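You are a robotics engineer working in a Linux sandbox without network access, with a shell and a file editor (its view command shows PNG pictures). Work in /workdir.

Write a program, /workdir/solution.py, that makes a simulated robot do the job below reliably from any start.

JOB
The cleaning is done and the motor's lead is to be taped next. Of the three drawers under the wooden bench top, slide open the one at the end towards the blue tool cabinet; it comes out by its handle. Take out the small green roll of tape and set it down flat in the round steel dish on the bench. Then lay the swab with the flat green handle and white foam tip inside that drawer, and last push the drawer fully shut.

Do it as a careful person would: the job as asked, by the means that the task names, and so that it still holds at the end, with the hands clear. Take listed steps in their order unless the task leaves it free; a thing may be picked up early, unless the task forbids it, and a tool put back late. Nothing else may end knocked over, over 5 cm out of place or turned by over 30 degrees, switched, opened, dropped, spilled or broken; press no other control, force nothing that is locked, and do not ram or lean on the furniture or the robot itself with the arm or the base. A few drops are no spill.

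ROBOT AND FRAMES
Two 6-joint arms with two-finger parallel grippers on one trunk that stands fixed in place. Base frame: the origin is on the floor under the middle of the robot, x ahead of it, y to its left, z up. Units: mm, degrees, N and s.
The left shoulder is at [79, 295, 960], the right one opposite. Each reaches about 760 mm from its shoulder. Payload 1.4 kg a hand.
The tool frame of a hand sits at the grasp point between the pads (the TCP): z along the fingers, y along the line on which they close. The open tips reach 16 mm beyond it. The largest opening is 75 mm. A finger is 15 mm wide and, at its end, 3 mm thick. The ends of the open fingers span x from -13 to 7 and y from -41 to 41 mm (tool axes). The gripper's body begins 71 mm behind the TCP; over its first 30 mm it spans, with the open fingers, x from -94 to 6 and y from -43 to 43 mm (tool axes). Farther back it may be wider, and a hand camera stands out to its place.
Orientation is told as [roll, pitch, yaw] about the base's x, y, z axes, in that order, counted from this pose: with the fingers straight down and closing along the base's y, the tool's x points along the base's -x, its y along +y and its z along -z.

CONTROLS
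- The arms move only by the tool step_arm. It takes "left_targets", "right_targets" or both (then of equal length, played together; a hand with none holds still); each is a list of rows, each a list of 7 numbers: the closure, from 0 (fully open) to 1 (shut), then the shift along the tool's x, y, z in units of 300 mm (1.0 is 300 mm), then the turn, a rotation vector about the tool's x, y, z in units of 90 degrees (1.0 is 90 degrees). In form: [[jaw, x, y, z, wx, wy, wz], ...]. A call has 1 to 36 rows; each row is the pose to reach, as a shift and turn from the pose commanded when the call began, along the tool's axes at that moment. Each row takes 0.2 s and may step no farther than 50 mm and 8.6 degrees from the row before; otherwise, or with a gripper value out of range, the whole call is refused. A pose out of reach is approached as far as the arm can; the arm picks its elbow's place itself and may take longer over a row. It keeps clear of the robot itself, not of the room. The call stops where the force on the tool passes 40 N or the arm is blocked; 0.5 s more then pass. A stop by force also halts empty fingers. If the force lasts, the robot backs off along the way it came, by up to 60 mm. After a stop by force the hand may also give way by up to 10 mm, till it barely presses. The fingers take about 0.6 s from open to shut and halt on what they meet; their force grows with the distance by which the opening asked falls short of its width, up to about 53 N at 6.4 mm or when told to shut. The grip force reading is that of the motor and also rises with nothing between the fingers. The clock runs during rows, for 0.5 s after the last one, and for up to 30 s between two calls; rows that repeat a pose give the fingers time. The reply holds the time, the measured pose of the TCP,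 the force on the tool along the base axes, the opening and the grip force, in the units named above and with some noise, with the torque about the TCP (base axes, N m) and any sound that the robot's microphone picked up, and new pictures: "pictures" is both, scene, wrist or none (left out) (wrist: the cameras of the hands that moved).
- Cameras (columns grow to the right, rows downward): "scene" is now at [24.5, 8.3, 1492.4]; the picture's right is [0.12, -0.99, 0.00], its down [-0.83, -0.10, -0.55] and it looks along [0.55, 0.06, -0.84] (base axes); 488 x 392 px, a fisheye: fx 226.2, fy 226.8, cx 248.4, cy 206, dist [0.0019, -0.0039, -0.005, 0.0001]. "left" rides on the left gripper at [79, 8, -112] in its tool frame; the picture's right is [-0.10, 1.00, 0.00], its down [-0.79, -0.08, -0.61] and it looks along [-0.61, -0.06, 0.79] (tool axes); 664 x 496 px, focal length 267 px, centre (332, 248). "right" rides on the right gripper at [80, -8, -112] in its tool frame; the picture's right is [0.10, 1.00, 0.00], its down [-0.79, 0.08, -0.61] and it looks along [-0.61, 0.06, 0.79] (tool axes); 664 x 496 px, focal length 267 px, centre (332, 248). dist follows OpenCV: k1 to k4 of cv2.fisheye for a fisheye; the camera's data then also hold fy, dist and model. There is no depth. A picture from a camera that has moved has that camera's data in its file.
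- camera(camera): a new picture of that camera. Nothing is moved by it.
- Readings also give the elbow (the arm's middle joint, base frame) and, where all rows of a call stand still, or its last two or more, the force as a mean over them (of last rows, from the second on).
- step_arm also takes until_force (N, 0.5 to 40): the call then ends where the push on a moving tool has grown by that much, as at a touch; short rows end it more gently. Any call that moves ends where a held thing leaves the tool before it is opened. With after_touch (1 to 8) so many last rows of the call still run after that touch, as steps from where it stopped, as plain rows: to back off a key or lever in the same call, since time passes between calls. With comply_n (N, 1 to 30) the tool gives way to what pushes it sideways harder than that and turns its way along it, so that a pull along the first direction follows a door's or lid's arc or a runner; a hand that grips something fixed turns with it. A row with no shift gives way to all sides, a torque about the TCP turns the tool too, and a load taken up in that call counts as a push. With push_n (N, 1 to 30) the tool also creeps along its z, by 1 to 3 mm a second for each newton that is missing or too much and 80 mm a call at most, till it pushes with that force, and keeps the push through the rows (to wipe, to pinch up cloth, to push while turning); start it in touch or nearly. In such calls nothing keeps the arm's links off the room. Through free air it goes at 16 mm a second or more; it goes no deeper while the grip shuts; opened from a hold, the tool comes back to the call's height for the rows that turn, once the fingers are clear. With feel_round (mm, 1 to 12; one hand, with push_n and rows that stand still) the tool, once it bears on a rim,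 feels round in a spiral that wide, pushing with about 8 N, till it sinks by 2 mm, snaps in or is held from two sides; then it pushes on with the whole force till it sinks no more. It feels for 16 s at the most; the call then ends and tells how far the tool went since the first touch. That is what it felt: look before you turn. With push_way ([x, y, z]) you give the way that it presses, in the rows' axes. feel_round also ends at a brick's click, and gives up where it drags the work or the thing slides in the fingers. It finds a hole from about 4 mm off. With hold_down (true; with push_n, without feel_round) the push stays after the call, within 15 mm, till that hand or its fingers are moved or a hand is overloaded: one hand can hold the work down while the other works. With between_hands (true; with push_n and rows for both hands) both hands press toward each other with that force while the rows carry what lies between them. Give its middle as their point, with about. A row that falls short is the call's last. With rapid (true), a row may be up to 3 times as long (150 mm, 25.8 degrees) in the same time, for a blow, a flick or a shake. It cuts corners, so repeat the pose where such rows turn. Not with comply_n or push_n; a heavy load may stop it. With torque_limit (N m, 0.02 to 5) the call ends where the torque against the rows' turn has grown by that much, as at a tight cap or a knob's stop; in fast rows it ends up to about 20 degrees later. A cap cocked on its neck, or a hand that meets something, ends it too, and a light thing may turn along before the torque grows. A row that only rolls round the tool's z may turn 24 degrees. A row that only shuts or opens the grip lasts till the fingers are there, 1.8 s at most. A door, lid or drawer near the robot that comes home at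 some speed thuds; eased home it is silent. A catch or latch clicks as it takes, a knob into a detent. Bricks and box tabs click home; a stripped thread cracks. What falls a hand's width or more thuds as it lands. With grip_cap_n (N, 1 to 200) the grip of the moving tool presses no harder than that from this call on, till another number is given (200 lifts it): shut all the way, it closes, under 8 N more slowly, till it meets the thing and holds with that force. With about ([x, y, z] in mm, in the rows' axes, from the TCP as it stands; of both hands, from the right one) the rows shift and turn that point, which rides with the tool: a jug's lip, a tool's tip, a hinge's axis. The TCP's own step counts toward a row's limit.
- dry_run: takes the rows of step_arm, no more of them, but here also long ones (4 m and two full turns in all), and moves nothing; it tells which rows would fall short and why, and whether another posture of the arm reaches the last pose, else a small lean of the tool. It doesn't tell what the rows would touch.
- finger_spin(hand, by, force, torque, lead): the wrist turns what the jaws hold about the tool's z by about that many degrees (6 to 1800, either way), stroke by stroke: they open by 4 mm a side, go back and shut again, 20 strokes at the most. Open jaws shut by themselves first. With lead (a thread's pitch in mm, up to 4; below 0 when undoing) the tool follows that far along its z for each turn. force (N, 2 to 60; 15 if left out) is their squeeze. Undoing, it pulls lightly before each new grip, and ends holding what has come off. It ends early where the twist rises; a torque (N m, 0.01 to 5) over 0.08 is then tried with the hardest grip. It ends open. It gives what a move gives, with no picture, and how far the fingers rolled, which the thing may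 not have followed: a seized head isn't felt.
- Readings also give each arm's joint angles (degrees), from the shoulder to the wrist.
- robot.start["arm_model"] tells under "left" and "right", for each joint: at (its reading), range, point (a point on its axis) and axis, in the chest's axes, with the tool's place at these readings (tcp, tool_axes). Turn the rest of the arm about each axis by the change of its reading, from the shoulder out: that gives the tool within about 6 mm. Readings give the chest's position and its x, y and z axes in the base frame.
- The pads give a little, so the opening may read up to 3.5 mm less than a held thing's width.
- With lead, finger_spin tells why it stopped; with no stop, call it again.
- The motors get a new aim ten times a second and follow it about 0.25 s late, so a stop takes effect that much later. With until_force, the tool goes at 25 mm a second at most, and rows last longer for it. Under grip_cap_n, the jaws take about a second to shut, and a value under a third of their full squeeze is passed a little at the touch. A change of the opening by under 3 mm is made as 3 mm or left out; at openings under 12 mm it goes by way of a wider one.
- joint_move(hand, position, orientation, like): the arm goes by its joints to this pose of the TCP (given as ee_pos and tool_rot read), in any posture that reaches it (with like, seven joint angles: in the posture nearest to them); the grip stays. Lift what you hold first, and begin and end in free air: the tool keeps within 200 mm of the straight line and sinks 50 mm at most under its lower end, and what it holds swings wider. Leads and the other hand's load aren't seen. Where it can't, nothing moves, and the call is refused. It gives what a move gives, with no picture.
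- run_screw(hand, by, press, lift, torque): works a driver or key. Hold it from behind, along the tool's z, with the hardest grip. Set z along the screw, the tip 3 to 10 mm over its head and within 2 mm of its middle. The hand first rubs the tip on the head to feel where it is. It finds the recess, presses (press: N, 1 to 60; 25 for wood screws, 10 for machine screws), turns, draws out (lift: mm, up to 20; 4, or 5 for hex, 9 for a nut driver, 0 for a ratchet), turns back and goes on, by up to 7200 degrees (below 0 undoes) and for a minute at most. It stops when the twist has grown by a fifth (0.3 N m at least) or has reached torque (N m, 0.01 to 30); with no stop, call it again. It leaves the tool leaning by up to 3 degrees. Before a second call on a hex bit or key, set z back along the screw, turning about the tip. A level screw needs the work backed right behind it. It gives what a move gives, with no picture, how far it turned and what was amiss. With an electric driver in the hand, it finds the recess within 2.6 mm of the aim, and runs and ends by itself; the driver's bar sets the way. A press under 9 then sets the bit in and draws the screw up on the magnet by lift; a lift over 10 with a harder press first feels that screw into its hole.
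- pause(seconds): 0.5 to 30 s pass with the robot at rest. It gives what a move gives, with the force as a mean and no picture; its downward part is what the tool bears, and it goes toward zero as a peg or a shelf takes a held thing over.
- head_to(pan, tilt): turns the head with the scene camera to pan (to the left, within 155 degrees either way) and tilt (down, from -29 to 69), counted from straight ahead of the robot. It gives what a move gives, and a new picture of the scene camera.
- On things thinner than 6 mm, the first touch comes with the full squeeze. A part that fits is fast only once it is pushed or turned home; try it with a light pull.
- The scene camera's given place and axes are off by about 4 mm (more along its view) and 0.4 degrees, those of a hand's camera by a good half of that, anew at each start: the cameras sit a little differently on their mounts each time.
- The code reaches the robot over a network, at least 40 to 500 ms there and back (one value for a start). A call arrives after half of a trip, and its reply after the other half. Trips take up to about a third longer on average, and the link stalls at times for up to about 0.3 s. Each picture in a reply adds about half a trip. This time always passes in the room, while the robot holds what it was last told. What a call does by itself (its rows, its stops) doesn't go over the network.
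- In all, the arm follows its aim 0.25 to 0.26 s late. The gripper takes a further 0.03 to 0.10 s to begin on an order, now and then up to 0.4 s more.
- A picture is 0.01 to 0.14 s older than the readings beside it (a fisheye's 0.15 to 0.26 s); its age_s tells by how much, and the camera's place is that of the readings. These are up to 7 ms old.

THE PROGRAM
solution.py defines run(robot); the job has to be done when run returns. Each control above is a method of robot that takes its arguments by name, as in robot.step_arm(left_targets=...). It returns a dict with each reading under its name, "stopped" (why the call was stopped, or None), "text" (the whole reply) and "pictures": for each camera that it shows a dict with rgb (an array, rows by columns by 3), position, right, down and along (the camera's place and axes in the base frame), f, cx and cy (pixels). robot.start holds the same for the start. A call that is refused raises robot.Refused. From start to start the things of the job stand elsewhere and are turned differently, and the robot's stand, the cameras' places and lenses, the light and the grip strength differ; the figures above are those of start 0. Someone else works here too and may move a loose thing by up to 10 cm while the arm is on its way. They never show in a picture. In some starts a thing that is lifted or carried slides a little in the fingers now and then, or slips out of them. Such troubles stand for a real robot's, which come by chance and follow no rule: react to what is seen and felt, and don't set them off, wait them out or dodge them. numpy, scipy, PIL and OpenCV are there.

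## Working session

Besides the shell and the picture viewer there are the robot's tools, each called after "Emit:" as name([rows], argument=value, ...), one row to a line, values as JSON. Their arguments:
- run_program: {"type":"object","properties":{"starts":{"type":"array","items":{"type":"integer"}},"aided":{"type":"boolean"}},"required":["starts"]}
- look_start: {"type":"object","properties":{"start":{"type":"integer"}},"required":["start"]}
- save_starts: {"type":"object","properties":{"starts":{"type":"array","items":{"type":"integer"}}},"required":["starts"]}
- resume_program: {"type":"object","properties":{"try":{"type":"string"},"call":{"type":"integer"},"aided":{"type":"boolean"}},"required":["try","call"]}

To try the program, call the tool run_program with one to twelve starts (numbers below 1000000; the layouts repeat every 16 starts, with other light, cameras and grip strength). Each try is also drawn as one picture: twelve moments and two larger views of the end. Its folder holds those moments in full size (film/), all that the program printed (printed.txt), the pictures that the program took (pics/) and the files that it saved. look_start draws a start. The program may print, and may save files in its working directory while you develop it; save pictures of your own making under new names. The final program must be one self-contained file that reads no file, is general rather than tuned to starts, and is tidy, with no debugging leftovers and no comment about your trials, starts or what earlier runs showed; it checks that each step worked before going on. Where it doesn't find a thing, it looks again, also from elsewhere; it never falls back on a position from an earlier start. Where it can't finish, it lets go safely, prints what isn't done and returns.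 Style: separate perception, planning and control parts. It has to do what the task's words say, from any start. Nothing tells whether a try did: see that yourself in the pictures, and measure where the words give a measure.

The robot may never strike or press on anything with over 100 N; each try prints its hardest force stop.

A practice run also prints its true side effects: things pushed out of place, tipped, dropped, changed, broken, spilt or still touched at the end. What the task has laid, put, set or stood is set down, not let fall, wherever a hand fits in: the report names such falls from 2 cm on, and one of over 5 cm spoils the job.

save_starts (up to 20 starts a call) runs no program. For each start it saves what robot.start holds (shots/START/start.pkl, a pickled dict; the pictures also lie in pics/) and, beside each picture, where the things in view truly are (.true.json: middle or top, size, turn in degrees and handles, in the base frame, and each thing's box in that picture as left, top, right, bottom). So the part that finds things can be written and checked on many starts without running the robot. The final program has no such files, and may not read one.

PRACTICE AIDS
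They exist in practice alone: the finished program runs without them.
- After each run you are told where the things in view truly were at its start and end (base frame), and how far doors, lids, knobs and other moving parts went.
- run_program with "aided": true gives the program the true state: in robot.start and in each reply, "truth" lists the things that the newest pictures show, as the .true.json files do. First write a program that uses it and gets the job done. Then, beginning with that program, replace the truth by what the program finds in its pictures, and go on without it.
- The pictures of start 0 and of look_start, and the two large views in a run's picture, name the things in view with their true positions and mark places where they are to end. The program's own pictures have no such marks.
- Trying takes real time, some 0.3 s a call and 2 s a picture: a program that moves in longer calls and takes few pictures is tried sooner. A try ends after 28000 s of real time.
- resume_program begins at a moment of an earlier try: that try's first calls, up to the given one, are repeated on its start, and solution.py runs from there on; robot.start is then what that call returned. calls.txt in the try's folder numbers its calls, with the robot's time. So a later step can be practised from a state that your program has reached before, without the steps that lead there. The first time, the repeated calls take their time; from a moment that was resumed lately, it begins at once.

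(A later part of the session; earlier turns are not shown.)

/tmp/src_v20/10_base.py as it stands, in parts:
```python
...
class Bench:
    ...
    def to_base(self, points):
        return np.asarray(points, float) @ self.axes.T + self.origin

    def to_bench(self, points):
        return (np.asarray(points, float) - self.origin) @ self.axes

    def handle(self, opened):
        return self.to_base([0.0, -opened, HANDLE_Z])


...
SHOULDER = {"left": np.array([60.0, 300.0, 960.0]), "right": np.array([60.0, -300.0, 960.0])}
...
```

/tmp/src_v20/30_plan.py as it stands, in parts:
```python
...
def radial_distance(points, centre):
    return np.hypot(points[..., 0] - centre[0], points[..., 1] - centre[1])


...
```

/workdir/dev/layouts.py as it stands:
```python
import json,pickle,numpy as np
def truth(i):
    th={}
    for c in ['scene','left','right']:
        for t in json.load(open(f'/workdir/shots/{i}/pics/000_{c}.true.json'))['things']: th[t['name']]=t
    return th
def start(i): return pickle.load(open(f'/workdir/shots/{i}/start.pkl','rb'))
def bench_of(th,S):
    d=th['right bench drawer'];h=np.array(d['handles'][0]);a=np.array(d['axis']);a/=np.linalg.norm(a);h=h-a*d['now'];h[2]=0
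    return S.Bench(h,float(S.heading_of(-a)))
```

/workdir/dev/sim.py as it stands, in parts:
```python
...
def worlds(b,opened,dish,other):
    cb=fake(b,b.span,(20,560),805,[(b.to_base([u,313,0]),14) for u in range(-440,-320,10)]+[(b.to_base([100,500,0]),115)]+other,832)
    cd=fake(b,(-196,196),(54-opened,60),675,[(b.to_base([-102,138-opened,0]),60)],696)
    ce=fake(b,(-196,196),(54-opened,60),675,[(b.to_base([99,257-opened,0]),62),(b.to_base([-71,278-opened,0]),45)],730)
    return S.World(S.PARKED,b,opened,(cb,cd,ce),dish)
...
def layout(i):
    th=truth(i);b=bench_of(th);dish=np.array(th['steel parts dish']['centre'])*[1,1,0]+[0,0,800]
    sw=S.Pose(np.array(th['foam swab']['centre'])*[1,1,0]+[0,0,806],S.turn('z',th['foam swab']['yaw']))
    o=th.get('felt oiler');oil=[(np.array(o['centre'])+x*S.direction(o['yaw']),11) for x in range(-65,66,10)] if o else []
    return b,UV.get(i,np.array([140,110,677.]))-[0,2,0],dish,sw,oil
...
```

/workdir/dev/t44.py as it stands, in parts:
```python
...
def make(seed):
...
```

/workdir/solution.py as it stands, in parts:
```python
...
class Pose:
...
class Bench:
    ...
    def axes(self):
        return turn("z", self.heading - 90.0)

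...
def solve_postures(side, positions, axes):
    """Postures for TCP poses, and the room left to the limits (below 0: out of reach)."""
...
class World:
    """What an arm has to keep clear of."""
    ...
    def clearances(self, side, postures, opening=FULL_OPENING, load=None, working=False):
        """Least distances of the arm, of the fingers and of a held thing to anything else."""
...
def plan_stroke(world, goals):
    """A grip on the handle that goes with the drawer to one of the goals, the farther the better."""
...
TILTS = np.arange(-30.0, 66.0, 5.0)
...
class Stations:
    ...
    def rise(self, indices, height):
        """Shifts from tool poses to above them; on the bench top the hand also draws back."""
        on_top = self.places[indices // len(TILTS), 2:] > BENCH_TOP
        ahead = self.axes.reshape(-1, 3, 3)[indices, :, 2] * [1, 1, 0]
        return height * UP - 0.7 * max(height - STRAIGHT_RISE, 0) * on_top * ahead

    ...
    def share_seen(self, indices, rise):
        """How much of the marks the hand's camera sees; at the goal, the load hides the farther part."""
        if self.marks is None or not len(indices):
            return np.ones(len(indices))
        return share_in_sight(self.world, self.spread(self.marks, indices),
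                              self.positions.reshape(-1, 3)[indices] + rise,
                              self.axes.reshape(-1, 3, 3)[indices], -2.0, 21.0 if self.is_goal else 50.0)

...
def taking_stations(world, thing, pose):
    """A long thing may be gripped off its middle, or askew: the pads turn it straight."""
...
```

Emit:
run_program(starts=[248,249,250,251,252,253,254,255,256,257,258,259])

```text
start 248: the program ran to its end; ended at 472 s after 194 calls; force stops 0; side effects: none; picture: runs/033_start248/film.png
truly, at the start (base frame, mm): right bench drawer middle [678.0, -184.0, 691.0], slid to 0.0 (shut 0.0, open 330.0); steel parts dish middle [775.0, -199.0, 813.0], turned 61.0 degrees; foam swab middle [515.0, -187.0, 806.0], turned -83.0 degrees
truly, at the end (base frame, mm): right bench drawer middle [678.0, -184.0, 691.0], slid to -0.0 (shut 0.0, open 330.0); insulating tape middle [759.0, -204.0, 813.0], turned -150.0 degrees; steel parts dish middle [772.0, -200.0, 813.0], turned 60.0 degrees
truly, parts that move: right bench drawer slides from 0 (shut) to 330 (open) mm: 0 at the start, 0 to 264.6 on the way, -0 at the end; middle bench drawer slides from 0 (shut) to 330 (open) mm: 0 at the start, 0 to 0 on the way, 0 at the end
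Done: the tape is in the dish, and the swab is in the shut drawer.

start 249: the program ran to its end; ended at 465 s after 195 calls; force stops 0; side effects: none; picture: runs/033_start249/film.png
truly, at the start (base frame, mm): right bench drawer middle [821.0, 42.0, 691.0], slid to 0.0 (shut 0.0, open 330.0); steel parts dish middle [725.0, 167.0, 813.0], turned 41.0 degrees; foam swab middle [525.0, 237.0, 806.0], turned 153.0 degrees; middle bench drawer middle [523.0, 339.0, 691.0], slid to 0.0 (shut 0.0, open 330.0)
truly, at the end (base frame, mm): right bench drawer middle [821.0, 42.0, 691.0], slid to 0.0 (shut 0.0, open 330.0); insulating tape middle [731.0, 165.0, 813.0], turned -43.0 degrees; steel parts dish middle [726.0, 167.0, 813.0], turned 41.0 degrees; foam swab middle [856.0, -61.0, 674.0], turned 151.0 degrees
truly, parts that move: right bench drawer slides from 0 (shut) to 330 (open) mm: 0 at the start, 0 to 305.3 on the way, 0 at the end; middle bench drawer slides from 0 (shut) to 330 (open) mm: 0 at the start, 0 to 0 on the way, 0 at the end; left bench drawer slides from 0 (shut) to 330 (open) mm: 0 at the start, 0 to 0 on the way, 0 at the end
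Done: the tape is in the dish, and the swab is in the shut drawer.

start 250: the program ran to its end; ended at 323 s after 132 calls; force stops 0; side effects: none; picture: runs/033_start250/film.png
truly, at the start (base frame, mm): right bench drawer middle [750.0, 254.0, 691.0], slid to 0.0 (shut 0.0, open 330.0); steel parts dish middle [713.0, 496.0, 813.0], turned 20.0 degrees; foam swab middle [611.0, 389.0, 806.0], turned -66.0 degrees
truly, at the end (base frame, mm): right bench drawer middle [750.0, 254.0, 691.0], slid to -0.0 (shut 0.0, open 330.0); insulating tape middle [717.0, 499.0, 813.0], turned 165.0 degrees; steel parts dish middle [713.0, 496.0, 813.0], turned 20.0 degrees
truly, parts that move: right bench drawer slides from 0 (shut) to 330 (open) mm: 0 at the start, 0 to 296.9 on the way, -0 at the end; middle bench drawer slides from 0 (shut) to 330 (open) mm: 0 at the start, 0 to 0 on the way, 0 at the end; left bench drawer slides from 0 (shut) to 330 (open) mm: 0 at the start, 0 to 0 on the way, 0 at the end
Done: the tape is in the dish, and the swab is in the shut drawer.

start 251: the program ran to its end; ended at 428 s after 161 calls; force stops 0; side effects: none; picture: runs/033_start251/film.png
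truly, at the start (base frame, mm): right bench drawer middle [678.0, -113.0, 691.0], slid to 0.0 (shut 0.0, open 330.0); steel parts dish middle [690.0, -147.0, 813.0], turned -177.0 degrees; foam swab middle [627.0, -16.0, 806.0], turned -133.0 degrees; felt oiler middle [624.0, -335.0, 807.0], turned -132.0 degrees
truly, at the end (base frame, mm): right bench drawer middle [678.0, -113.0, 691.0], slid to -0.0 (shut 0.0, open 330.0); insulating tape middle [687.0, -152.0, 813.0], turned 121.0 degrees; steel parts dish middle [689.0, -150.0, 813.0], turned -175.0 degrees
truly, parts that move: right bench drawer slides from 0 (shut) to 330 (open) mm: 0 at the start, 0 to 304.2 on the way, -0 at the end; middle bench drawer slides from 0 (shut) to 330 (open) mm: 0 at the start, 0 to 0 on the way, 0 at the end
Done: the tape is in the dish, and the swab is in the shut drawer.

start 252: the program ran to its end; ended at 365 s after 137 calls; force stops 0; side effects: none; picture: runs/033_start252/film.png
truly, at the start (base frame, mm): right bench drawer middle [678.0, -43.0, 691.0], slid to 0.0 (shut 0.0, open 330.0); steel parts dish middle [680.0, -141.0, 813.0], turned 133.0 degrees; foam swab middle [528.0, -110.0, 806.0], turned -138.0 degrees; felt oiler middle [611.0, -276.0, 807.0], turned -132.0 degrees
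truly, at the end (base frame, mm): right bench drawer middle [678.0, -43.0, 691.0], slid to -0.0 (shut 0.0, open 330.0); insulating tape middle [682.0, -144.0, 813.0], turned 36.0 degrees; steel parts dish middle [680.0, -141.0, 813.0], turned 133.0 degrees
truly, parts that move: right bench drawer slides from 0 (shut) to 330 (open) mm: 0 at the start, 0 to 282.9 on the way, -0 at the end
Done: the tape is in the dish, and the swab is in the shut drawer.

start 253: the program ran to its end; ended at 342 s after 128 calls; force stops 0; side effects: none; picture: runs/033_start253/film.png
truly, at the start (base frame, mm): right bench drawer middle [607.0, -43.0, 691.0], slid to 0.0 (shut 0.0, open 330.0); steel parts dish middle [630.0, -128.0, 813.0], turned 69.0 degrees; foam swab middle [451.0, -119.0, 806.0], turned -101.0 degrees; felt oiler middle [542.0, -275.0, 807.0], turned -132.0 degrees; new belt clip middle [675.0, -414.0, 810.0], turned -135.0 degrees
truly, at the end (base frame, mm): right bench drawer middle [607.0, -43.0, 691.0], slid to 0.0 (shut 0.0, open 330.0); insulating tape middle [627.0, -131.0, 813.0], turned 150.0 degrees; steel parts dish middle [630.0, -128.0, 813.0], turned 69.0 degrees
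truly, parts that move: right bench drawer slides from 0 (shut) to 330 (open) mm: 0 at the start, 0 to 303.4 on the way, 0 at the end
Done: the tape is in the dish, and the swab is in the shut drawer.

start 254: the program ran to its end; ended at 360 s after 132 calls; force stops 0; side effects: none; picture: runs/033_start254/film.png
truly, at the start (base frame, mm): right bench drawer middle [678.0, -114.0, 691.0], slid to 0.0 (shut 0.0, open 330.0); steel parts dish middle [714.0, -151.0, 813.0], turned -31.0 degrees; foam swab middle [540.0, -130.0, 806.0], turned 46.0 degrees; felt oiler middle [645.0, -313.0, 807.0], turned -132.0 degrees
truly, at the end (base frame, mm): right bench drawer middle [678.0, -114.0, 691.0], slid to 0.0 (shut 0.0, open 330.0); insulating tape middle [718.0, -151.0, 813.0], turned 51.0 degrees; steel parts dish middle [714.0, -151.0, 813.0], turned -31.0 degrees
truly, parts that move: right bench drawer slides from 0 (shut) to 330 (open) mm: 0 at the start, 0 to 284.8 on the way, 0 at the end; middle bench drawer slides from 0 (shut) to 330 (open) mm: 0 at the start, 0 to 0 on the way, 0 at the end
Done: the tape is in the dish, and the swab is in the shut drawer.

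start 255: the program ran to its end; ended at 438 s after 172 calls; force stops 0; side effects: none; picture: runs/033_start255/film.png
truly, at the start (base frame, mm): right bench drawer middle [607.0, -114.0, 691.0], slid to 0.0 (shut 0.0, open 330.0); steel parts dish middle [758.0, -107.0, 813.0], turned 26.0 degrees; foam swab middle [548.0, -90.0, 806.0], turned -120.0 degrees; felt oiler middle [605.0, -283.0, 807.0], turned -132.0 degrees; new belt clip middle [675.0, -485.0, 810.0], turned -135.0 degrees
truly, at the end (base frame, mm): right bench drawer middle [607.0, -114.0, 691.0], slid to -0.0 (shut 0.0, open 330.0); insulating tape middle [741.0, -114.0, 813.0], turned -31.0 degrees; steel parts dish middle [756.0, -109.0, 813.0], turned 27.0 degrees
truly, parts that move: right bench drawer slides from 0 (shut) to 330 (open) mm: 0 at the start, 0 to 302.4 on the way, -0 at the end; middle bench drawer slides from 0 (shut) to 330 (open) mm: 0 at the start, 0 to 0 on the way, 0 at the end
Done: the tape is in the dish, and the swab is in the shut drawer.

start 256: the program ran to its end; ended at 378 s after 138 calls; force stops 0; side effects: none; picture: runs/033_start256/film.png
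truly, at the start (base frame, mm): right bench drawer middle [750.0, 254.0, 691.0], slid to 0.0 (shut 0.0, open 330.0); steel parts dish middle [692.0, 346.0, 813.0], turned 125.0 degrees; foam swab middle [439.0, 443.0, 806.0], turned -31.0 degrees; middle bench drawer middle [452.0, 551.0, 691.0], slid to 0.0 (shut 0.0, open 330.0)
truly, at the end (base frame, mm): right bench drawer middle [750.0, 254.0, 691.0], slid to -0.0 (shut 0.0, open 330.0); insulating tape middle [695.0, 345.0, 813.0], turned 118.0 degrees; steel parts dish middle [692.0, 346.0, 813.0], turned 125.0 degrees
truly, parts that move: right bench drawer slides from 0 (shut) to 330 (open) mm: 0 at the start, 0 to 295.3 on the way, -0 at the end; middle bench drawer slides from 0 (shut) to 330 (open) mm: 0 at the start, 0 to 0 on the way, 0 at the end; left bench drawer slides from 0 (shut) to 330 (open) mm: 0 at the start, 0 to 0 on the way, 0 at the end
Done: the tape is in the dish, and the swab is in the shut drawer.

start 257: the program ran to its end; ended at 304 s after 125 calls; force stops 0; side effects: none; picture: runs/033_start257/film.png
truly, at the start (base frame, mm): right bench drawer middle [607.0, 99.0, 691.0], slid to 0.0 (shut 0.0, open 330.0); steel parts dish middle [709.0, 69.0, 813.0], turned -128.0 degrees; foam swab middle [416.0, -4.0, 806.0], turned -179.0 degrees; felt oiler middle [543.0, -133.0, 807.0], turned -132.0 degrees; new belt clip middle [675.0, -273.0, 810.0], turned -135.0 degrees
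truly, at the end (base frame, mm): right bench drawer middle [607.0, 99.0, 691.0], slid to -0.0 (shut 0.0, open 330.0); insulating tape middle [713.0, 70.0, 813.0], turned -46.0 degrees; steel parts dish middle [709.0, 69.0, 813.0], turned -127.0 degrees
truly, parts that move: right bench drawer slides from 0 (shut) to 330 (open) mm: 0 at the start, 0 to 297 on the way, -0 at the end; middle bench drawer slides from 0 (shut) to 330 (open) mm: 0 at the start, 0 to 0 on the way, 0 at the end
Done: the tape is in the dish, and the swab is in the shut drawer.

start 258: the program ran to its end; ended at 391 s after 139 calls; force stops 0; side effects: none; picture: runs/033_start258/film.png
truly, at the start (base frame, mm): right bench drawer middle [678.0, -114.0, 691.0], slid to 0.0 (shut 0.0, open 330.0); steel parts dish middle [660.0, -36.0, 813.0], turned -147.0 degrees; foam swab middle [565.0, -174.0, 806.0], turned 41.0 degrees
truly, at the end (base frame, mm): right bench drawer middle [678.0, -114.0, 691.0], slid to -0.0 (shut 0.0, open 330.0); insulating tape middle [664.0, -37.0, 813.0], turned 177.0 degrees; steel parts dish middle [660.0, -36.0, 813.0], turned -147.0 degrees
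truly, parts that move: right bench drawer slides from 0 (shut) to 330 (open) mm: 0 at the start, 0 to 285.4 on the way, -0 at the end; middle bench drawer slides from 0 (shut) to 330 (open) mm: 0 at the start, 0 to 0 on the way, 0 at the end
Done: the tape is in the dish, and the swab is in the shut drawer.

start 259: the program ran to its end; ended at 323 s after 129 calls; force stops 0; side effects: none; picture: runs/033_start259/film.png
truly, at the start (base frame, mm): right bench drawer middle [715.0, 147.0, 691.0], slid to 0.0 (shut 0.0, open 330.0); steel parts dish middle [651.0, 396.0, 813.0], turned -54.0 degrees; foam swab middle [430.0, 235.0, 806.0], turned 114.0 degrees; star screwdriver middle [531.0, 509.0, 813.0], turned 45.0 degrees; motor lead plug middle [477.0, 653.0, 806.0], turned 135.0 degrees; middle bench drawer middle [417.0, 445.0, 691.0], slid to 0.0 (shut 0.0, open 330.0); sponge middle [343.0, 767.0, 816.0]
truly, at the end (base frame, mm): right bench drawer middle [715.0, 147.0, 691.0], slid to -0.0 (shut 0.0, open 330.0); insulating tape middle [659.0, 393.0, 813.0], turned -123.0 degrees; steel parts dish middle [653.0, 394.0, 813.0], turned -55.0 degrees; foam swab middle [711.0, 59.0, 674.0], turned 149.0 degrees; left bench drawer middle [119.0, 743.0, 691.0], slid to 0.0 (shut 0.0, open 330.0)
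truly, parts that move: right bench drawer slides from 0 (shut) to 330 (open) mm: 0 at the start, 0 to 306.7 on the way, -0 at the end; middle bench drawer slides from 0 (shut) to 330 (open) mm: 0 at the start, 0 to 0 on the way, 0 at the end; left bench drawer slides from 0 (shut) to 330 (open) mm: 0 at the start, 0 to 0 on the way, 0 at the end; volts dial turns from 0 (shut) to 240 (open) degrees: 0 at the start, 0 to 0 on the way, 0 at the end
Done: the tape is in the dish, and the swab is in the shut drawer.
```

```bash
cd /workdir; cat dev/ends.py; OMP_NUM_THREADS=1 python3 dev/ends.py runs/033_start*; ls runs/033_start248; cat runs/033_start248/calls.txt | tail -5
```

```text
"""last head picture of each run (before shutting), cropped round drawer and dish, beside the end moment"""
import sys,glob,cv2,numpy as np,json
tiles=[]
for d in sys.argv[1:]:
    f=sorted(glob.glob(d+'/pics/*_scene.png'))[-1]
    a=cv2.imread(f)[70:290,140:360]
    a=cv2.resize(np.clip((a/255.)**0.7*255,0,255).astype('uint8'),(400,400),interpolation=cv2.INTER_CUBIC)
    cv2.putText(a,d.split('start')[-1],(5,22),0,0.8,(0,0,255),2)
    tiles.append(a)
while len(tiles)%4: tiles.append(np.zeros_like(tiles[0]))
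cv2.imwrite('/workdir/v.png',np.vstack([np.hstack(tiles[i:i+4]) for i in range(0,len(tiles),4)]))
calls.txt
film
film.png
pics
printed.txt
solution.py
190 456.2 s step_arm
191 458.0 s pause
192 458.1 s camera
193 469.6 s step_arm
194 471.6 s step_arm
```

View /workdir/runs/033_start248/film.png

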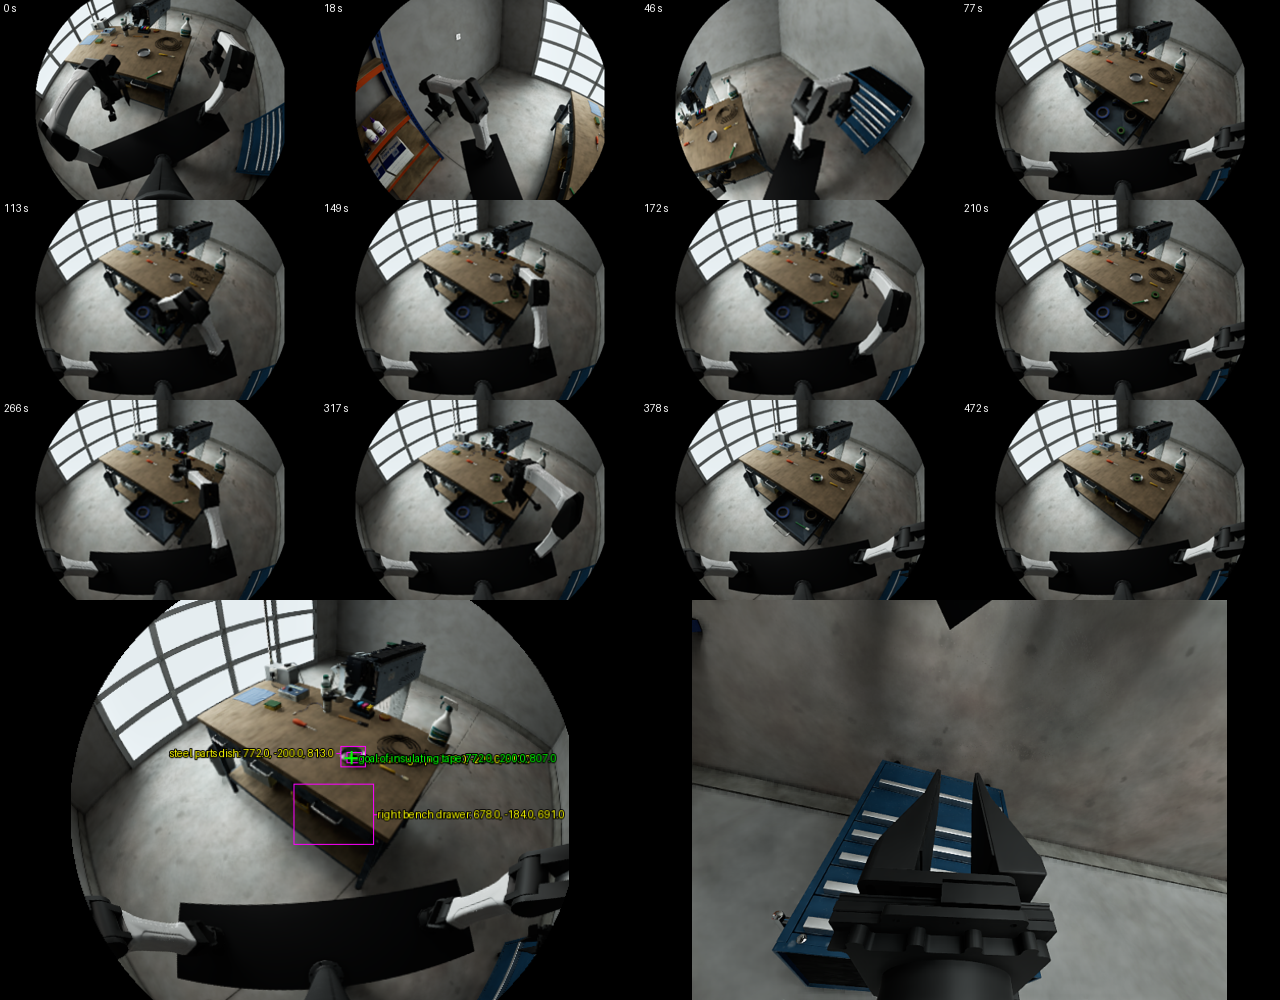

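View /workdir/v.png

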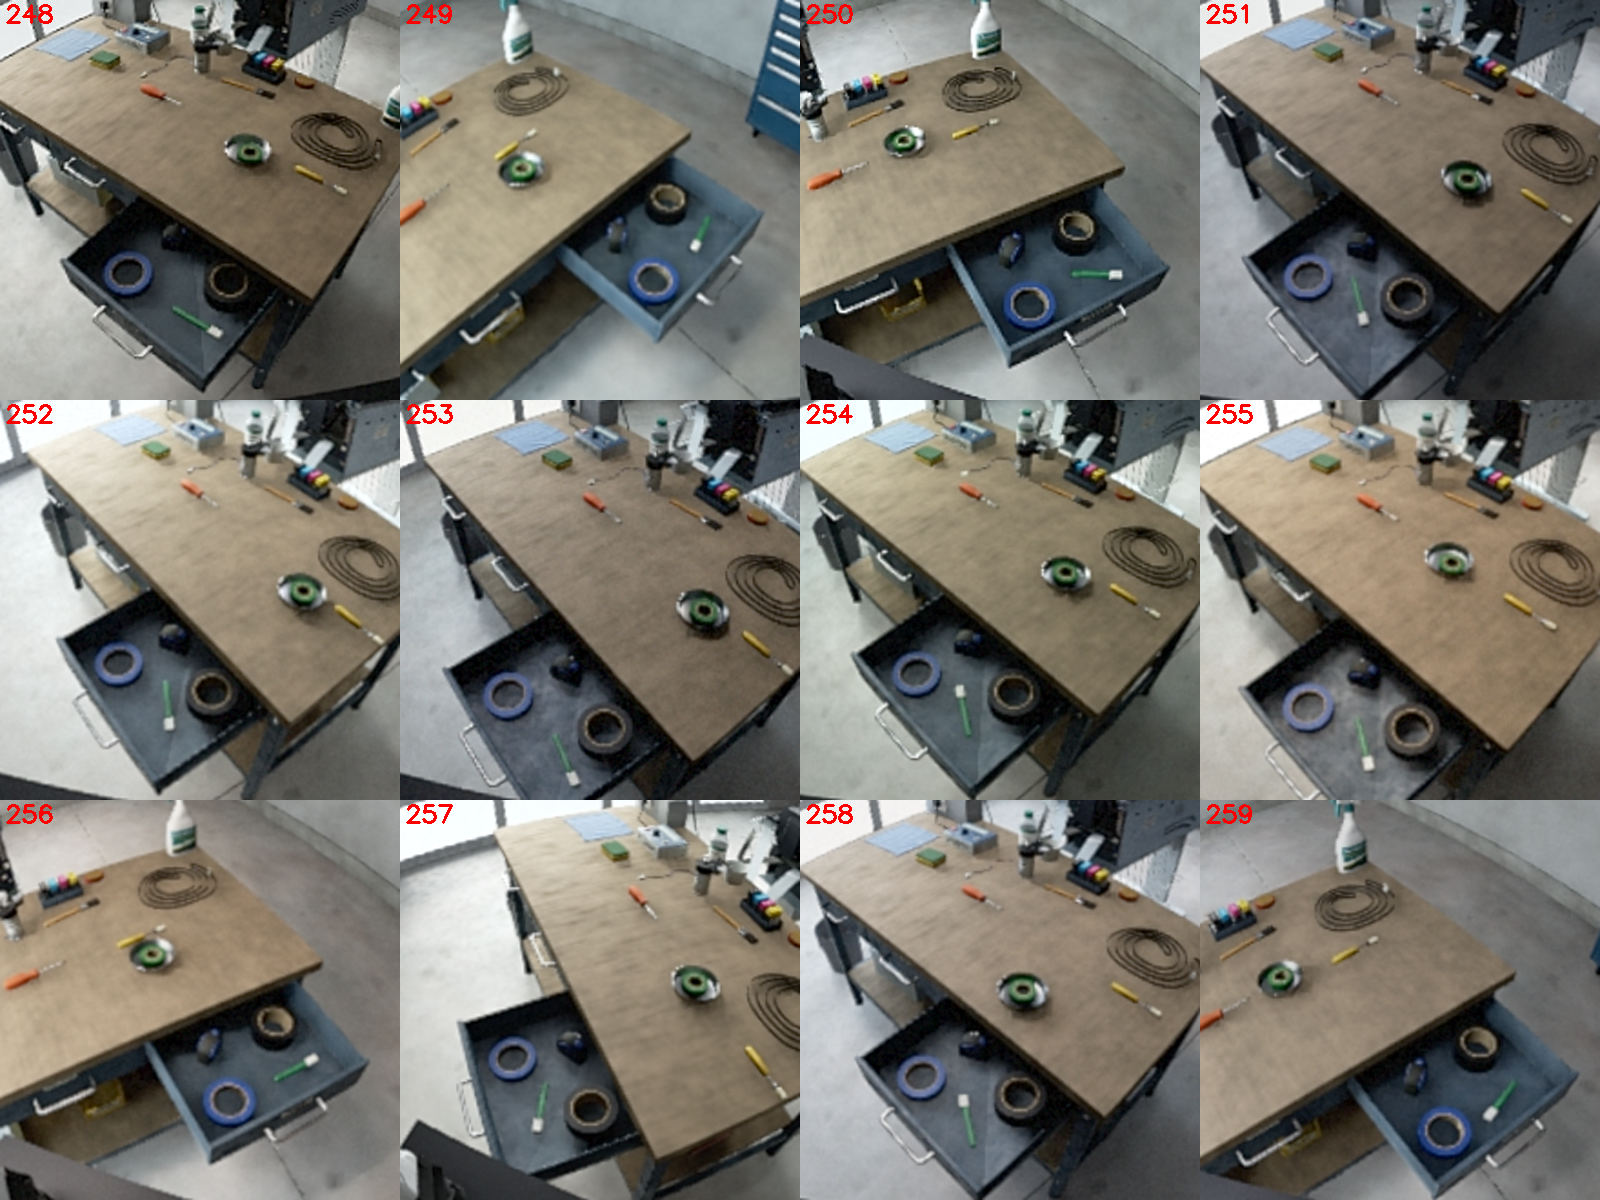

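```bash
cd /workdir/dev; cat build.sh; cat > t47.py <<'E'
from sim import *
np.set_printoptions(precision=0,suppress=True)
for i in range(16):
    b,tape,dish,sw,oil=layout(i)
    r=lambda p:[round(S.radial_distance(np.array(p),s)) for s in S.SHOULDER.values()]
    print(i,'hd',round(b.heading),'rob',b.to_bench([0,0,0])[:2],'tape',tape[:2],'dish',b.to_bench(dish)[:2],r(dish),'swab',b.to_bench(sw.position)[:2],r(sw.position),'handle',r(b.handle(0)),r(b.handle(300)), 'tape r',r(b.to_base(tape-[0,300,0])))
E
OMP_NUM_THREADS=1 python3 t47.py; head -20 data.py
```

```text
#!/bin/bash
cd /workdir; cat src/*.py dev/spy.py dev/harness.py > solution.py; (cat src/*.py; echo; echo 'def dbg(*a): pass'; echo 'PARKED={s:parked(s) for s in SIDES}') > dev/sol.py
0 hd 45 rob [-351. -522.] tape [ 55. 128.] dish [-107.  212.] [633, 904] swab [-354.  102.] [405, 834] handle [585, 698] [521, 403] tape r [583, 541]
1 hd -45 rob [ 499. -172.] tape [ 47. 143.] dish [-52. 281.] [689, 747] swab [207. 125.] [468, 463] handle [420, 673] [247, 770] tape r [270, 666]
2 hd -45 rob [ 399. -372.] tape [ 62. 148.] dish [-42. 120.] [688, 656] swab [122. 151.] [693, 520] handle [561, 581] [281, 597] tape r [398, 507]
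3 hd 45 rob [-401. -422.] tape [ 80. 125.] dish [-221.  318.] [599, 913] swab [-263.   48.] [376, 650] handle [595, 610] [586, 326] tape r [651, 474]
4 hd 45 rob [-351. -522.] tape [ 75. 138.] dish [-165.  345.] [708, 1039] swab [  2. 127.] [654, 824] handle [585, 698] [521, 403] tape r [605, 557]
5 hd -45 rob [ 399. -272.] tape [86. 87.] dish [ 28. 302.] [752, 628] swab [197. 186.] [629, 423] handle [464, 569] [202, 635] tape r [236, 521]
6 hd 90 rob [-501. -422.] tape [ 33. 102.] dish [-295.  205.] [358, 938] swab [-194.   75.] [316, 834] handle [458, 846] [476, 610] tape r [480, 707]
7 hd 45 rob [-451. -522.] tape [104. 116.] dish [-213.  220.] [635, 912] swab [-340.  179.] [527, 882] handle [676, 719] [622, 438] tape r [730, 590]
8 hd -45 rob [ 349. -422.] tape [115. 110.] dish [-59. 267.] [872, 722] swab [117.  75.] [667, 469] handle [599, 545] [307, 535] tape r [402, 404]
9 hd 45 rob [-551. -422.] tape [ 30. 141.] dish [-156.  209.] [678, 813] swab [-347.  117.] [469, 710] handle [740, 662] [733, 416] tape r [750, 542]
10 hd 45 rob [-351. -522.] tape [137. 135.] dish [-197.  333.] [682, 1030] swab [-194.  185.] [558, 882] handle [585, 698] [521, 403] tape r [666, 576]
11 hd -45 rob [ 399. -372.] tape [157. 110.] dish [ 15. 220.] [772, 648] swab [-33.  83.] [650, 634] handle [561, 581] [281, 597] tape r [352, 418]
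12 hd -45 rob [ 449. -322.] tape [126. 115.] dish [ 68. 259.] [761, 640] swab [153. 129.] [622, 505] handle [529, 622] [273, 661] tape r [314, 507]
13 hd -45 rob [ 399. -272.] tape [ 78. 133.] dish [ 44. 264.] [713, 595] swab [164. 132.] [573, 431] handle [464, 569] [202, 635] tape r [282, 512]
14 hd -45 rob [ 399. -372.] tape [122.  89.] dish [  1. 240.] [794, 671] swab [109. 102.] [644, 509] handle [561, 581] [281, 597] tape r [331, 457]
15 hd -45 rob [ 349. -322.] tape [129. 130.] dish [-112.  290.] [808, 724] swab [ 25. 129.] [625, 531] handle [500, 523] [213, 568] tape r [323, 403]
import sys;sys.path.insert(0,'/workdir/dev')
import glob,numpy as np,cv2
from logs import *
from mont import mont
import sol as S
from scipy.spatial.transform import Rotation
np.set_printoptions(precision=1,suppress=True,linewidth=200)
def runs(pat='00[58]'): return sorted(glob.glob(f'/workdir/runs/{pat}_start*'),key=lambda d:int(d.split('start')[-1]))
def truth_at(L,i):
    th={}
    for t,kw,r in L[:i+1]:
        for x in r.get('truth',[]) or []: th[x['name']]=x
    return th
def shots(L,tag):
    """(picture, truth so far, last readings)"""
    out=[];last=L[0][2]
    for i,(t,kw,r) in enumerate(L):
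        if 'left_ee_pos' in r: last=r
        if t==tag:
            for c,p in r.get('pictures',{}).items(): out.append((p,truth_at(L,i),last,c))
```

```bash
cd /workdir/dev; cp /workdir/solution.py /tmp/keep_solution.py; sed -i 's#cat src/\*.py dev/spy.py dev/harness.py > solution.py; ##' build.sh; cat build.sh; cat > devsol.sh <<'E'
#!/bin/bash
cd /workdir; dev/build.sh; cat src/*.py dev/spy.py dev/harness.py > solution.py
E
chmod +x devsol.sh; ./build.sh; cat harness.py; cat spy.py; cat > t48.py <<'E'
"""why does taking the tape fail"""
from t44 import *
def why(W,thing,P):
    st=S.taking_stations(W,thing,P)
    pos,ax=st.positions.reshape(-1,3),st.axes.reshape(-1,3,3)
    for side in S.SIDES:
        q,room=S.solve_postures(side,pos,ax);live=np.flatnonzero(room>3);out=[side,len(live)]
        rows=[]
        if not len(live): print(out);continue
        a,f,_=W.clearances(side,q[live],thing.opening,working=True)
        out+=['arm',(a>1).sum(),'fing',(f>-3).sum(),'both',((a>1)&(f>-3)).sum()]
        ok=live[(a>1)&(f>-3)]
        print(out)
        for i in ok[:40]:
            seen=[float(st.share_seen(np.array([i]),st.rise(np.array([i]),h))[0]) for h in (35,70,90,110,130)]
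            rooms=[S.solve_postures(side,pos[i]+st.rise(np.array([i]),h),ax[i])[1][0] for h in (0,35,70,90,110,130)]
            cl=[np.min(W.clearances(side,S.solve_postures(side,pos[i]+st.rise(np.array([i]),h),ax[i])[0],thing.opening,working=h<40)) for h in (0,35,70,90,110,130)]
            print('   hd',st.headings[i//len(S.TILTS)]-W.bench.heading,'tilt',S.TILTS[i%len(S.TILTS)],'roll',round(q[i,5]),'seen',seen,'room',np.array(rooms),'cl',np.array(cl))
for seed in map(int,sys.argv[1:]):
    b,tape,dish,sw,oil,rob,hd=make(seed)
    g=S.plan_stroke(S.World(S.PARKED,b),S.TRAVELS);opened=g.goal-12
    print('SEED',seed,hd,rob,tape,opened)
    why(worlds(b,opened,dish,[]),S.TAPE,S.Pose(b.to_base(tape-[0,opened,0]),np.eye(3)))
E
OMP_NUM_THREADS=1 python3 t48.py 24 106 121 130
```

```text
#!/bin/bash
cd /workdir; (cat src/*.py; echo; echo 'def dbg(*a): pass'; echo 'PARKED={s:parked(s) for s in SIDES}') > dev/sol.py

_run=run
def run(robot):
    import traceback
    np.set_printoptions(precision=1,suppress=True,linewidth=220)
    spy=Spy(robot)
    oi=Setback.__init__
    def init(s,*a): dbg('SETBACK',*a);print(f'setback #{spy.n}:',*a);oi(s,*a)
    Setback.__init__=init
    spy.joints=[];osend=Arm.send
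    def send(a,poses,**kw):
        q0,c0=a.posture,posture_for(a.side,a.command);r=osend(a,poses,**kw)
        spy.joints.append((spy.n,a.side,q0,c0,a.posture,posture_for(a.side,a.command),r,a.opening_asked,len(poses)));return r
    Arm.send=send
    try: _run(spy)
    except Exception: dbg(traceback.format_exc());print(traceback.format_exc()[-600:])
    finally: spy.save();_pickle.dump(spy.joints,open('joints.pkl','wb'));dbg('CPU',_time.process_time())

import pickle as _pickle, time as _time
_dbg=open('dbg.txt','w')
def dbg(*a):
    print(*[f'{x.side} t{x.tilt} h{heading_of(x.tool.axes[:,1])-90:.0f} {x.tool.position} hov{x.hover} peek{x.peek[2]:.0f} goal={x.is_goal} q={posture_for(x.side,x.tool)}' if type(x).__name__=='Station' else round(float(x),2) if isinstance(x,(float,np.floating)) else x for x in a],file=_dbg,flush=True)
class Spy:
    """dev only: logs calls and keeps pictures"""
    def __init__(s, robot, hide=False):
        s._r=robot; s.start=robot.start; s.Refused=robot.Refused; s.log=[('start',{},robot.start)]; s.n=0; s.tag=''; s.truth={}
        s._t(robot.start)
    def _t(s,r):
        for t in r.get('truth',[]) or []: s.truth[t['name']]=t
    def __getattr__(s,name):
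        f=getattr(s._r,name)
        def call(**kw):
            r=f(**kw); s.n+=1; s._t(r)
            if name=='step_arm':
                sd='left' if 'left_targets' in kw else 'right'
                ex={k:v for k,v in kw.items() if not k.endswith('targets') and v!='none'}
                note=[l for l in r['text'].split('\n') if ':' not in l or len(l.split(':')[0])>24 and 'joints allow' not in l or l.startswith(('sound','heard'))]
                dbg(f"#{s.n} t={r['time_s']} {sd[0]} n={len(kw[sd+'_targets'])} p={r[sd+'_ee_pos']} F={r[sd+'_wrist_force']} o={r[sd+'_opening']} g={r[sd+'_finger_force']}",ex or '',r['stopped'] or '',note or '')
            elif name=='pause': dbg(f"#{s.n} pause t={r['time_s']}",r['left_ee_pos'],r['left_wrist_force'],r['right_ee_pos'],r['right_wrist_force'])
            else: dbg(f"#{s.n} {name} {({k:v for k,v in kw.items() if not k.endswith('targets')})}", r['text'][:200] if name=='dry_run' else '')
            for t in r.get('truth',[]) or []:
                if t['name'] in('insulating tape','foam swab','steel parts dish'): dbg('     T',t['name'],t['centre'],t.get('yaw'),t.get('tilt'))
                if t['name']=='right bench drawer': dbg('     T drawer',t['now'])
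            s.log.append((s.tag or name,dict(kw,n=s.n),r))
            return r
        return call
    def save(s):
        _pickle.dump(s.log,open('log.pkl','wb'))
SEED 24 45 [-400. -522.    0.] [ 67.  88. 677.] 298.0
['left', 37, 'arm', np.int64(2), 'fing', np.int64(2), 'both', np.int64(2)]
   hd 225.0 tilt 60.0 roll 41 seen [1.0, 1.0, 0.5, 0.1, 0.0] room [12. 17. 19. 19. 19. 17.] cl [ 1.  1.  4. 21. 41. 61.]
   hd 225.0 tilt 65.0 roll 38 seen [1.0, 0.5, 0.0, 0.0, 0.0] room [22. 26. 29. 29. 29. 27.] cl [ 1.  1. 14. 34. 54. 74.]
['right', 174, 'arm', np.int64(14), 'fing', np.int64(6), 'both', np.int64(4)]
   hd -15.0 tilt 10.0 roll -9 seen [0.0, 0.3, 0.4, 0.4, 0.5] room [10. 11. 10.  8.  5. -1.] cl [ 1.  6. 14. 18. 30. 47.]
   hd 0.0 tilt 10.0 roll -23 seen [0.0, 0.3, 0.3, 0.5, 0.5] room [10. 11.  9.  7.  5. -3.] cl [12. 18. 24. 28. 37. 52.]
   hd 0.0 tilt 15.0 roll -23 seen [0.0, 0.0, 0.3, 0.3, 0.5] room [30. 31. 30. 28. 25. 21.] cl [ 5. 14. 23. 28. 37. 52.]
   hd 15.0 tilt 10.0 roll -38 seen [0.0, 0.3, 0.4, 0.4, 0.5] room [10. 11.  9.  7.  5. -7.] cl [ 1.  6. 14. 18. 30. 47.]
SEED 106 -45 [ 350. -222.    0.] [133. 115. 677.] 238.0
['left', 274, 'arm', np.int64(10), 'fing', np.int64(108), 'both', np.int64(9)]
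   hd 75.0 tilt -30.0 roll -56 seen [1.0, 1.0, 1.0, 1.0, 1.0] room [113. 109. 100.  93.  85.  77.] cl [10. 12. 18. 22. 20. 20.]
   hd 75.0 tilt -25.0 roll -59 seen [1.0, 1.0, 1.0, 1.0, 1.0] room [106. 103. 102.  99.  90.  82.] cl [ 7.  7. 15. 21. 20. 20.]
   hd 90.0 tilt -30.0 roll -70 seen [1.0, 1.0, 1.0, 1.0, 1.0] room [93. 89. 87. 87. 88. 90.] cl [-0.  5. 16. 16. 13. 13.]
   hd 90.0 tilt -25.0 roll -73 seen [1.0, 1.0, 1.0, 1.0, 1.0] room [86. 85. 84. 84. 85. 86.] cl [-0.  5. 16. 15. 13. 13.]
   hd 255.0 tilt 35.0 roll 114 seen [1.0, 1.0, 1.0, 1.0, 0.7] room [3. 3. 3. 3. 3. 3.] cl [ 7.  7.  7.  9. 12. 14.]
   hd 270.0 tilt 35.0 roll 97 seen [1.0, 1.0, 1.0, 1.0, 0.7] room [37. 37. 37. 37. 37. 37.] cl [-0.  2.  2.  3.  6.  8.]
   hd 270.0 tilt 40.0 roll 102 seen [1.0, 1.0, 1.0, 0.9, 0.7] room [28. 28. 28. 28. 28. 28.] cl [-0.  3.  9.  9. 10. 11.]
   hd 270.0 tilt 45.0 roll 107 seen [1.0, 1.0, 1.0, 0.7, 0.5] room [19. 19. 19. 19. 19. 19.] cl [-0.  0. 13. 15. 14. 14.]
   hd 270.0 tilt 50.0 roll 112 seen [1.0, 1.0, 1.0, 0.7, 0.5] room [8. 8. 8. 8. 8. 8.] cl [-0. -0. 12. 15. 14. 14.]
['right', 268, 'arm', np.int64(2), 'fing', np.int64(110), 'both', np.int64(1)]
   hd 90.0 tilt -15.0 roll 18 seen [1.0, 1.0, 1.0, 1.0, 1.0] room [ 17.  12.   4.  -2.  -9. -17.] cl [-0.  3.  8. 13. 13. 13.]
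SEED 121 45 [-400. -472.    0.] [135.  88. 677.] 298.0
['left', 7, 'arm', np.int64(2), 'fing', np.int64(0), 'both', np.int64(0)]
['right', 201, 'arm', np.int64(38), 'fing', np.int64(8), 'both', np.int64(6)]
   hd -15.0 tilt 10.0 roll -17 seen [0.0, 0.3, 0.4, 0.4, 0.5] room [23. 24. 22. 20. 17. 14.] cl [ 0.  6. 13. 17. 29. 47.]
   hd 0.0 tilt 5.0 roll -31 seen [0.0, 0.3, 0.5, 0.5, 0.5] room [  4.   5.   3.  -3. -19. -24.] cl [ 0.  7. 16. 21. 32. 49.]
   hd 0.0 tilt 10.0 roll -32 seen [0.0, 0.3, 0.3, 0.5, 0.5] room [23. 23. 22. 20. 17. 13.] cl [ 0.  6. 16. 21. 32. 48.]
   hd 0.0 tilt 15.0 roll -32 seen [0.0, 0.0, 0.3, 0.3, 0.5] room [41. 42. 40. 38. 35. 32.] cl [ 0.  6. 15. 21. 31. 48.]
   hd 15.0 tilt 5.0 roll -46 seen [0.2, 0.4, 0.4, 0.6, 0.6] room [  7.   8.   7.   5.  -6. -26.] cl [-0.  6. 14. 17. 29. 47.]
   hd 15.0 tilt 10.0 roll -47 seen [0.0, 0.3, 0.4, 0.4, 0.5] room [22. 23. 22. 20. 17. 13.] cl [-2.  5. 13. 17. 29. 47.]
SEED 130 -45 [ 400. -222.    0.] [153. 109. 677.] 298.0
['left', 253, 'arm', np.int64(0), 'fing', np.int64(23), 'both', np.int64(0)]
['right', 244, 'arm', np.int64(0), 'fing', np.int64(19), 'both', np.int64(0)]
```

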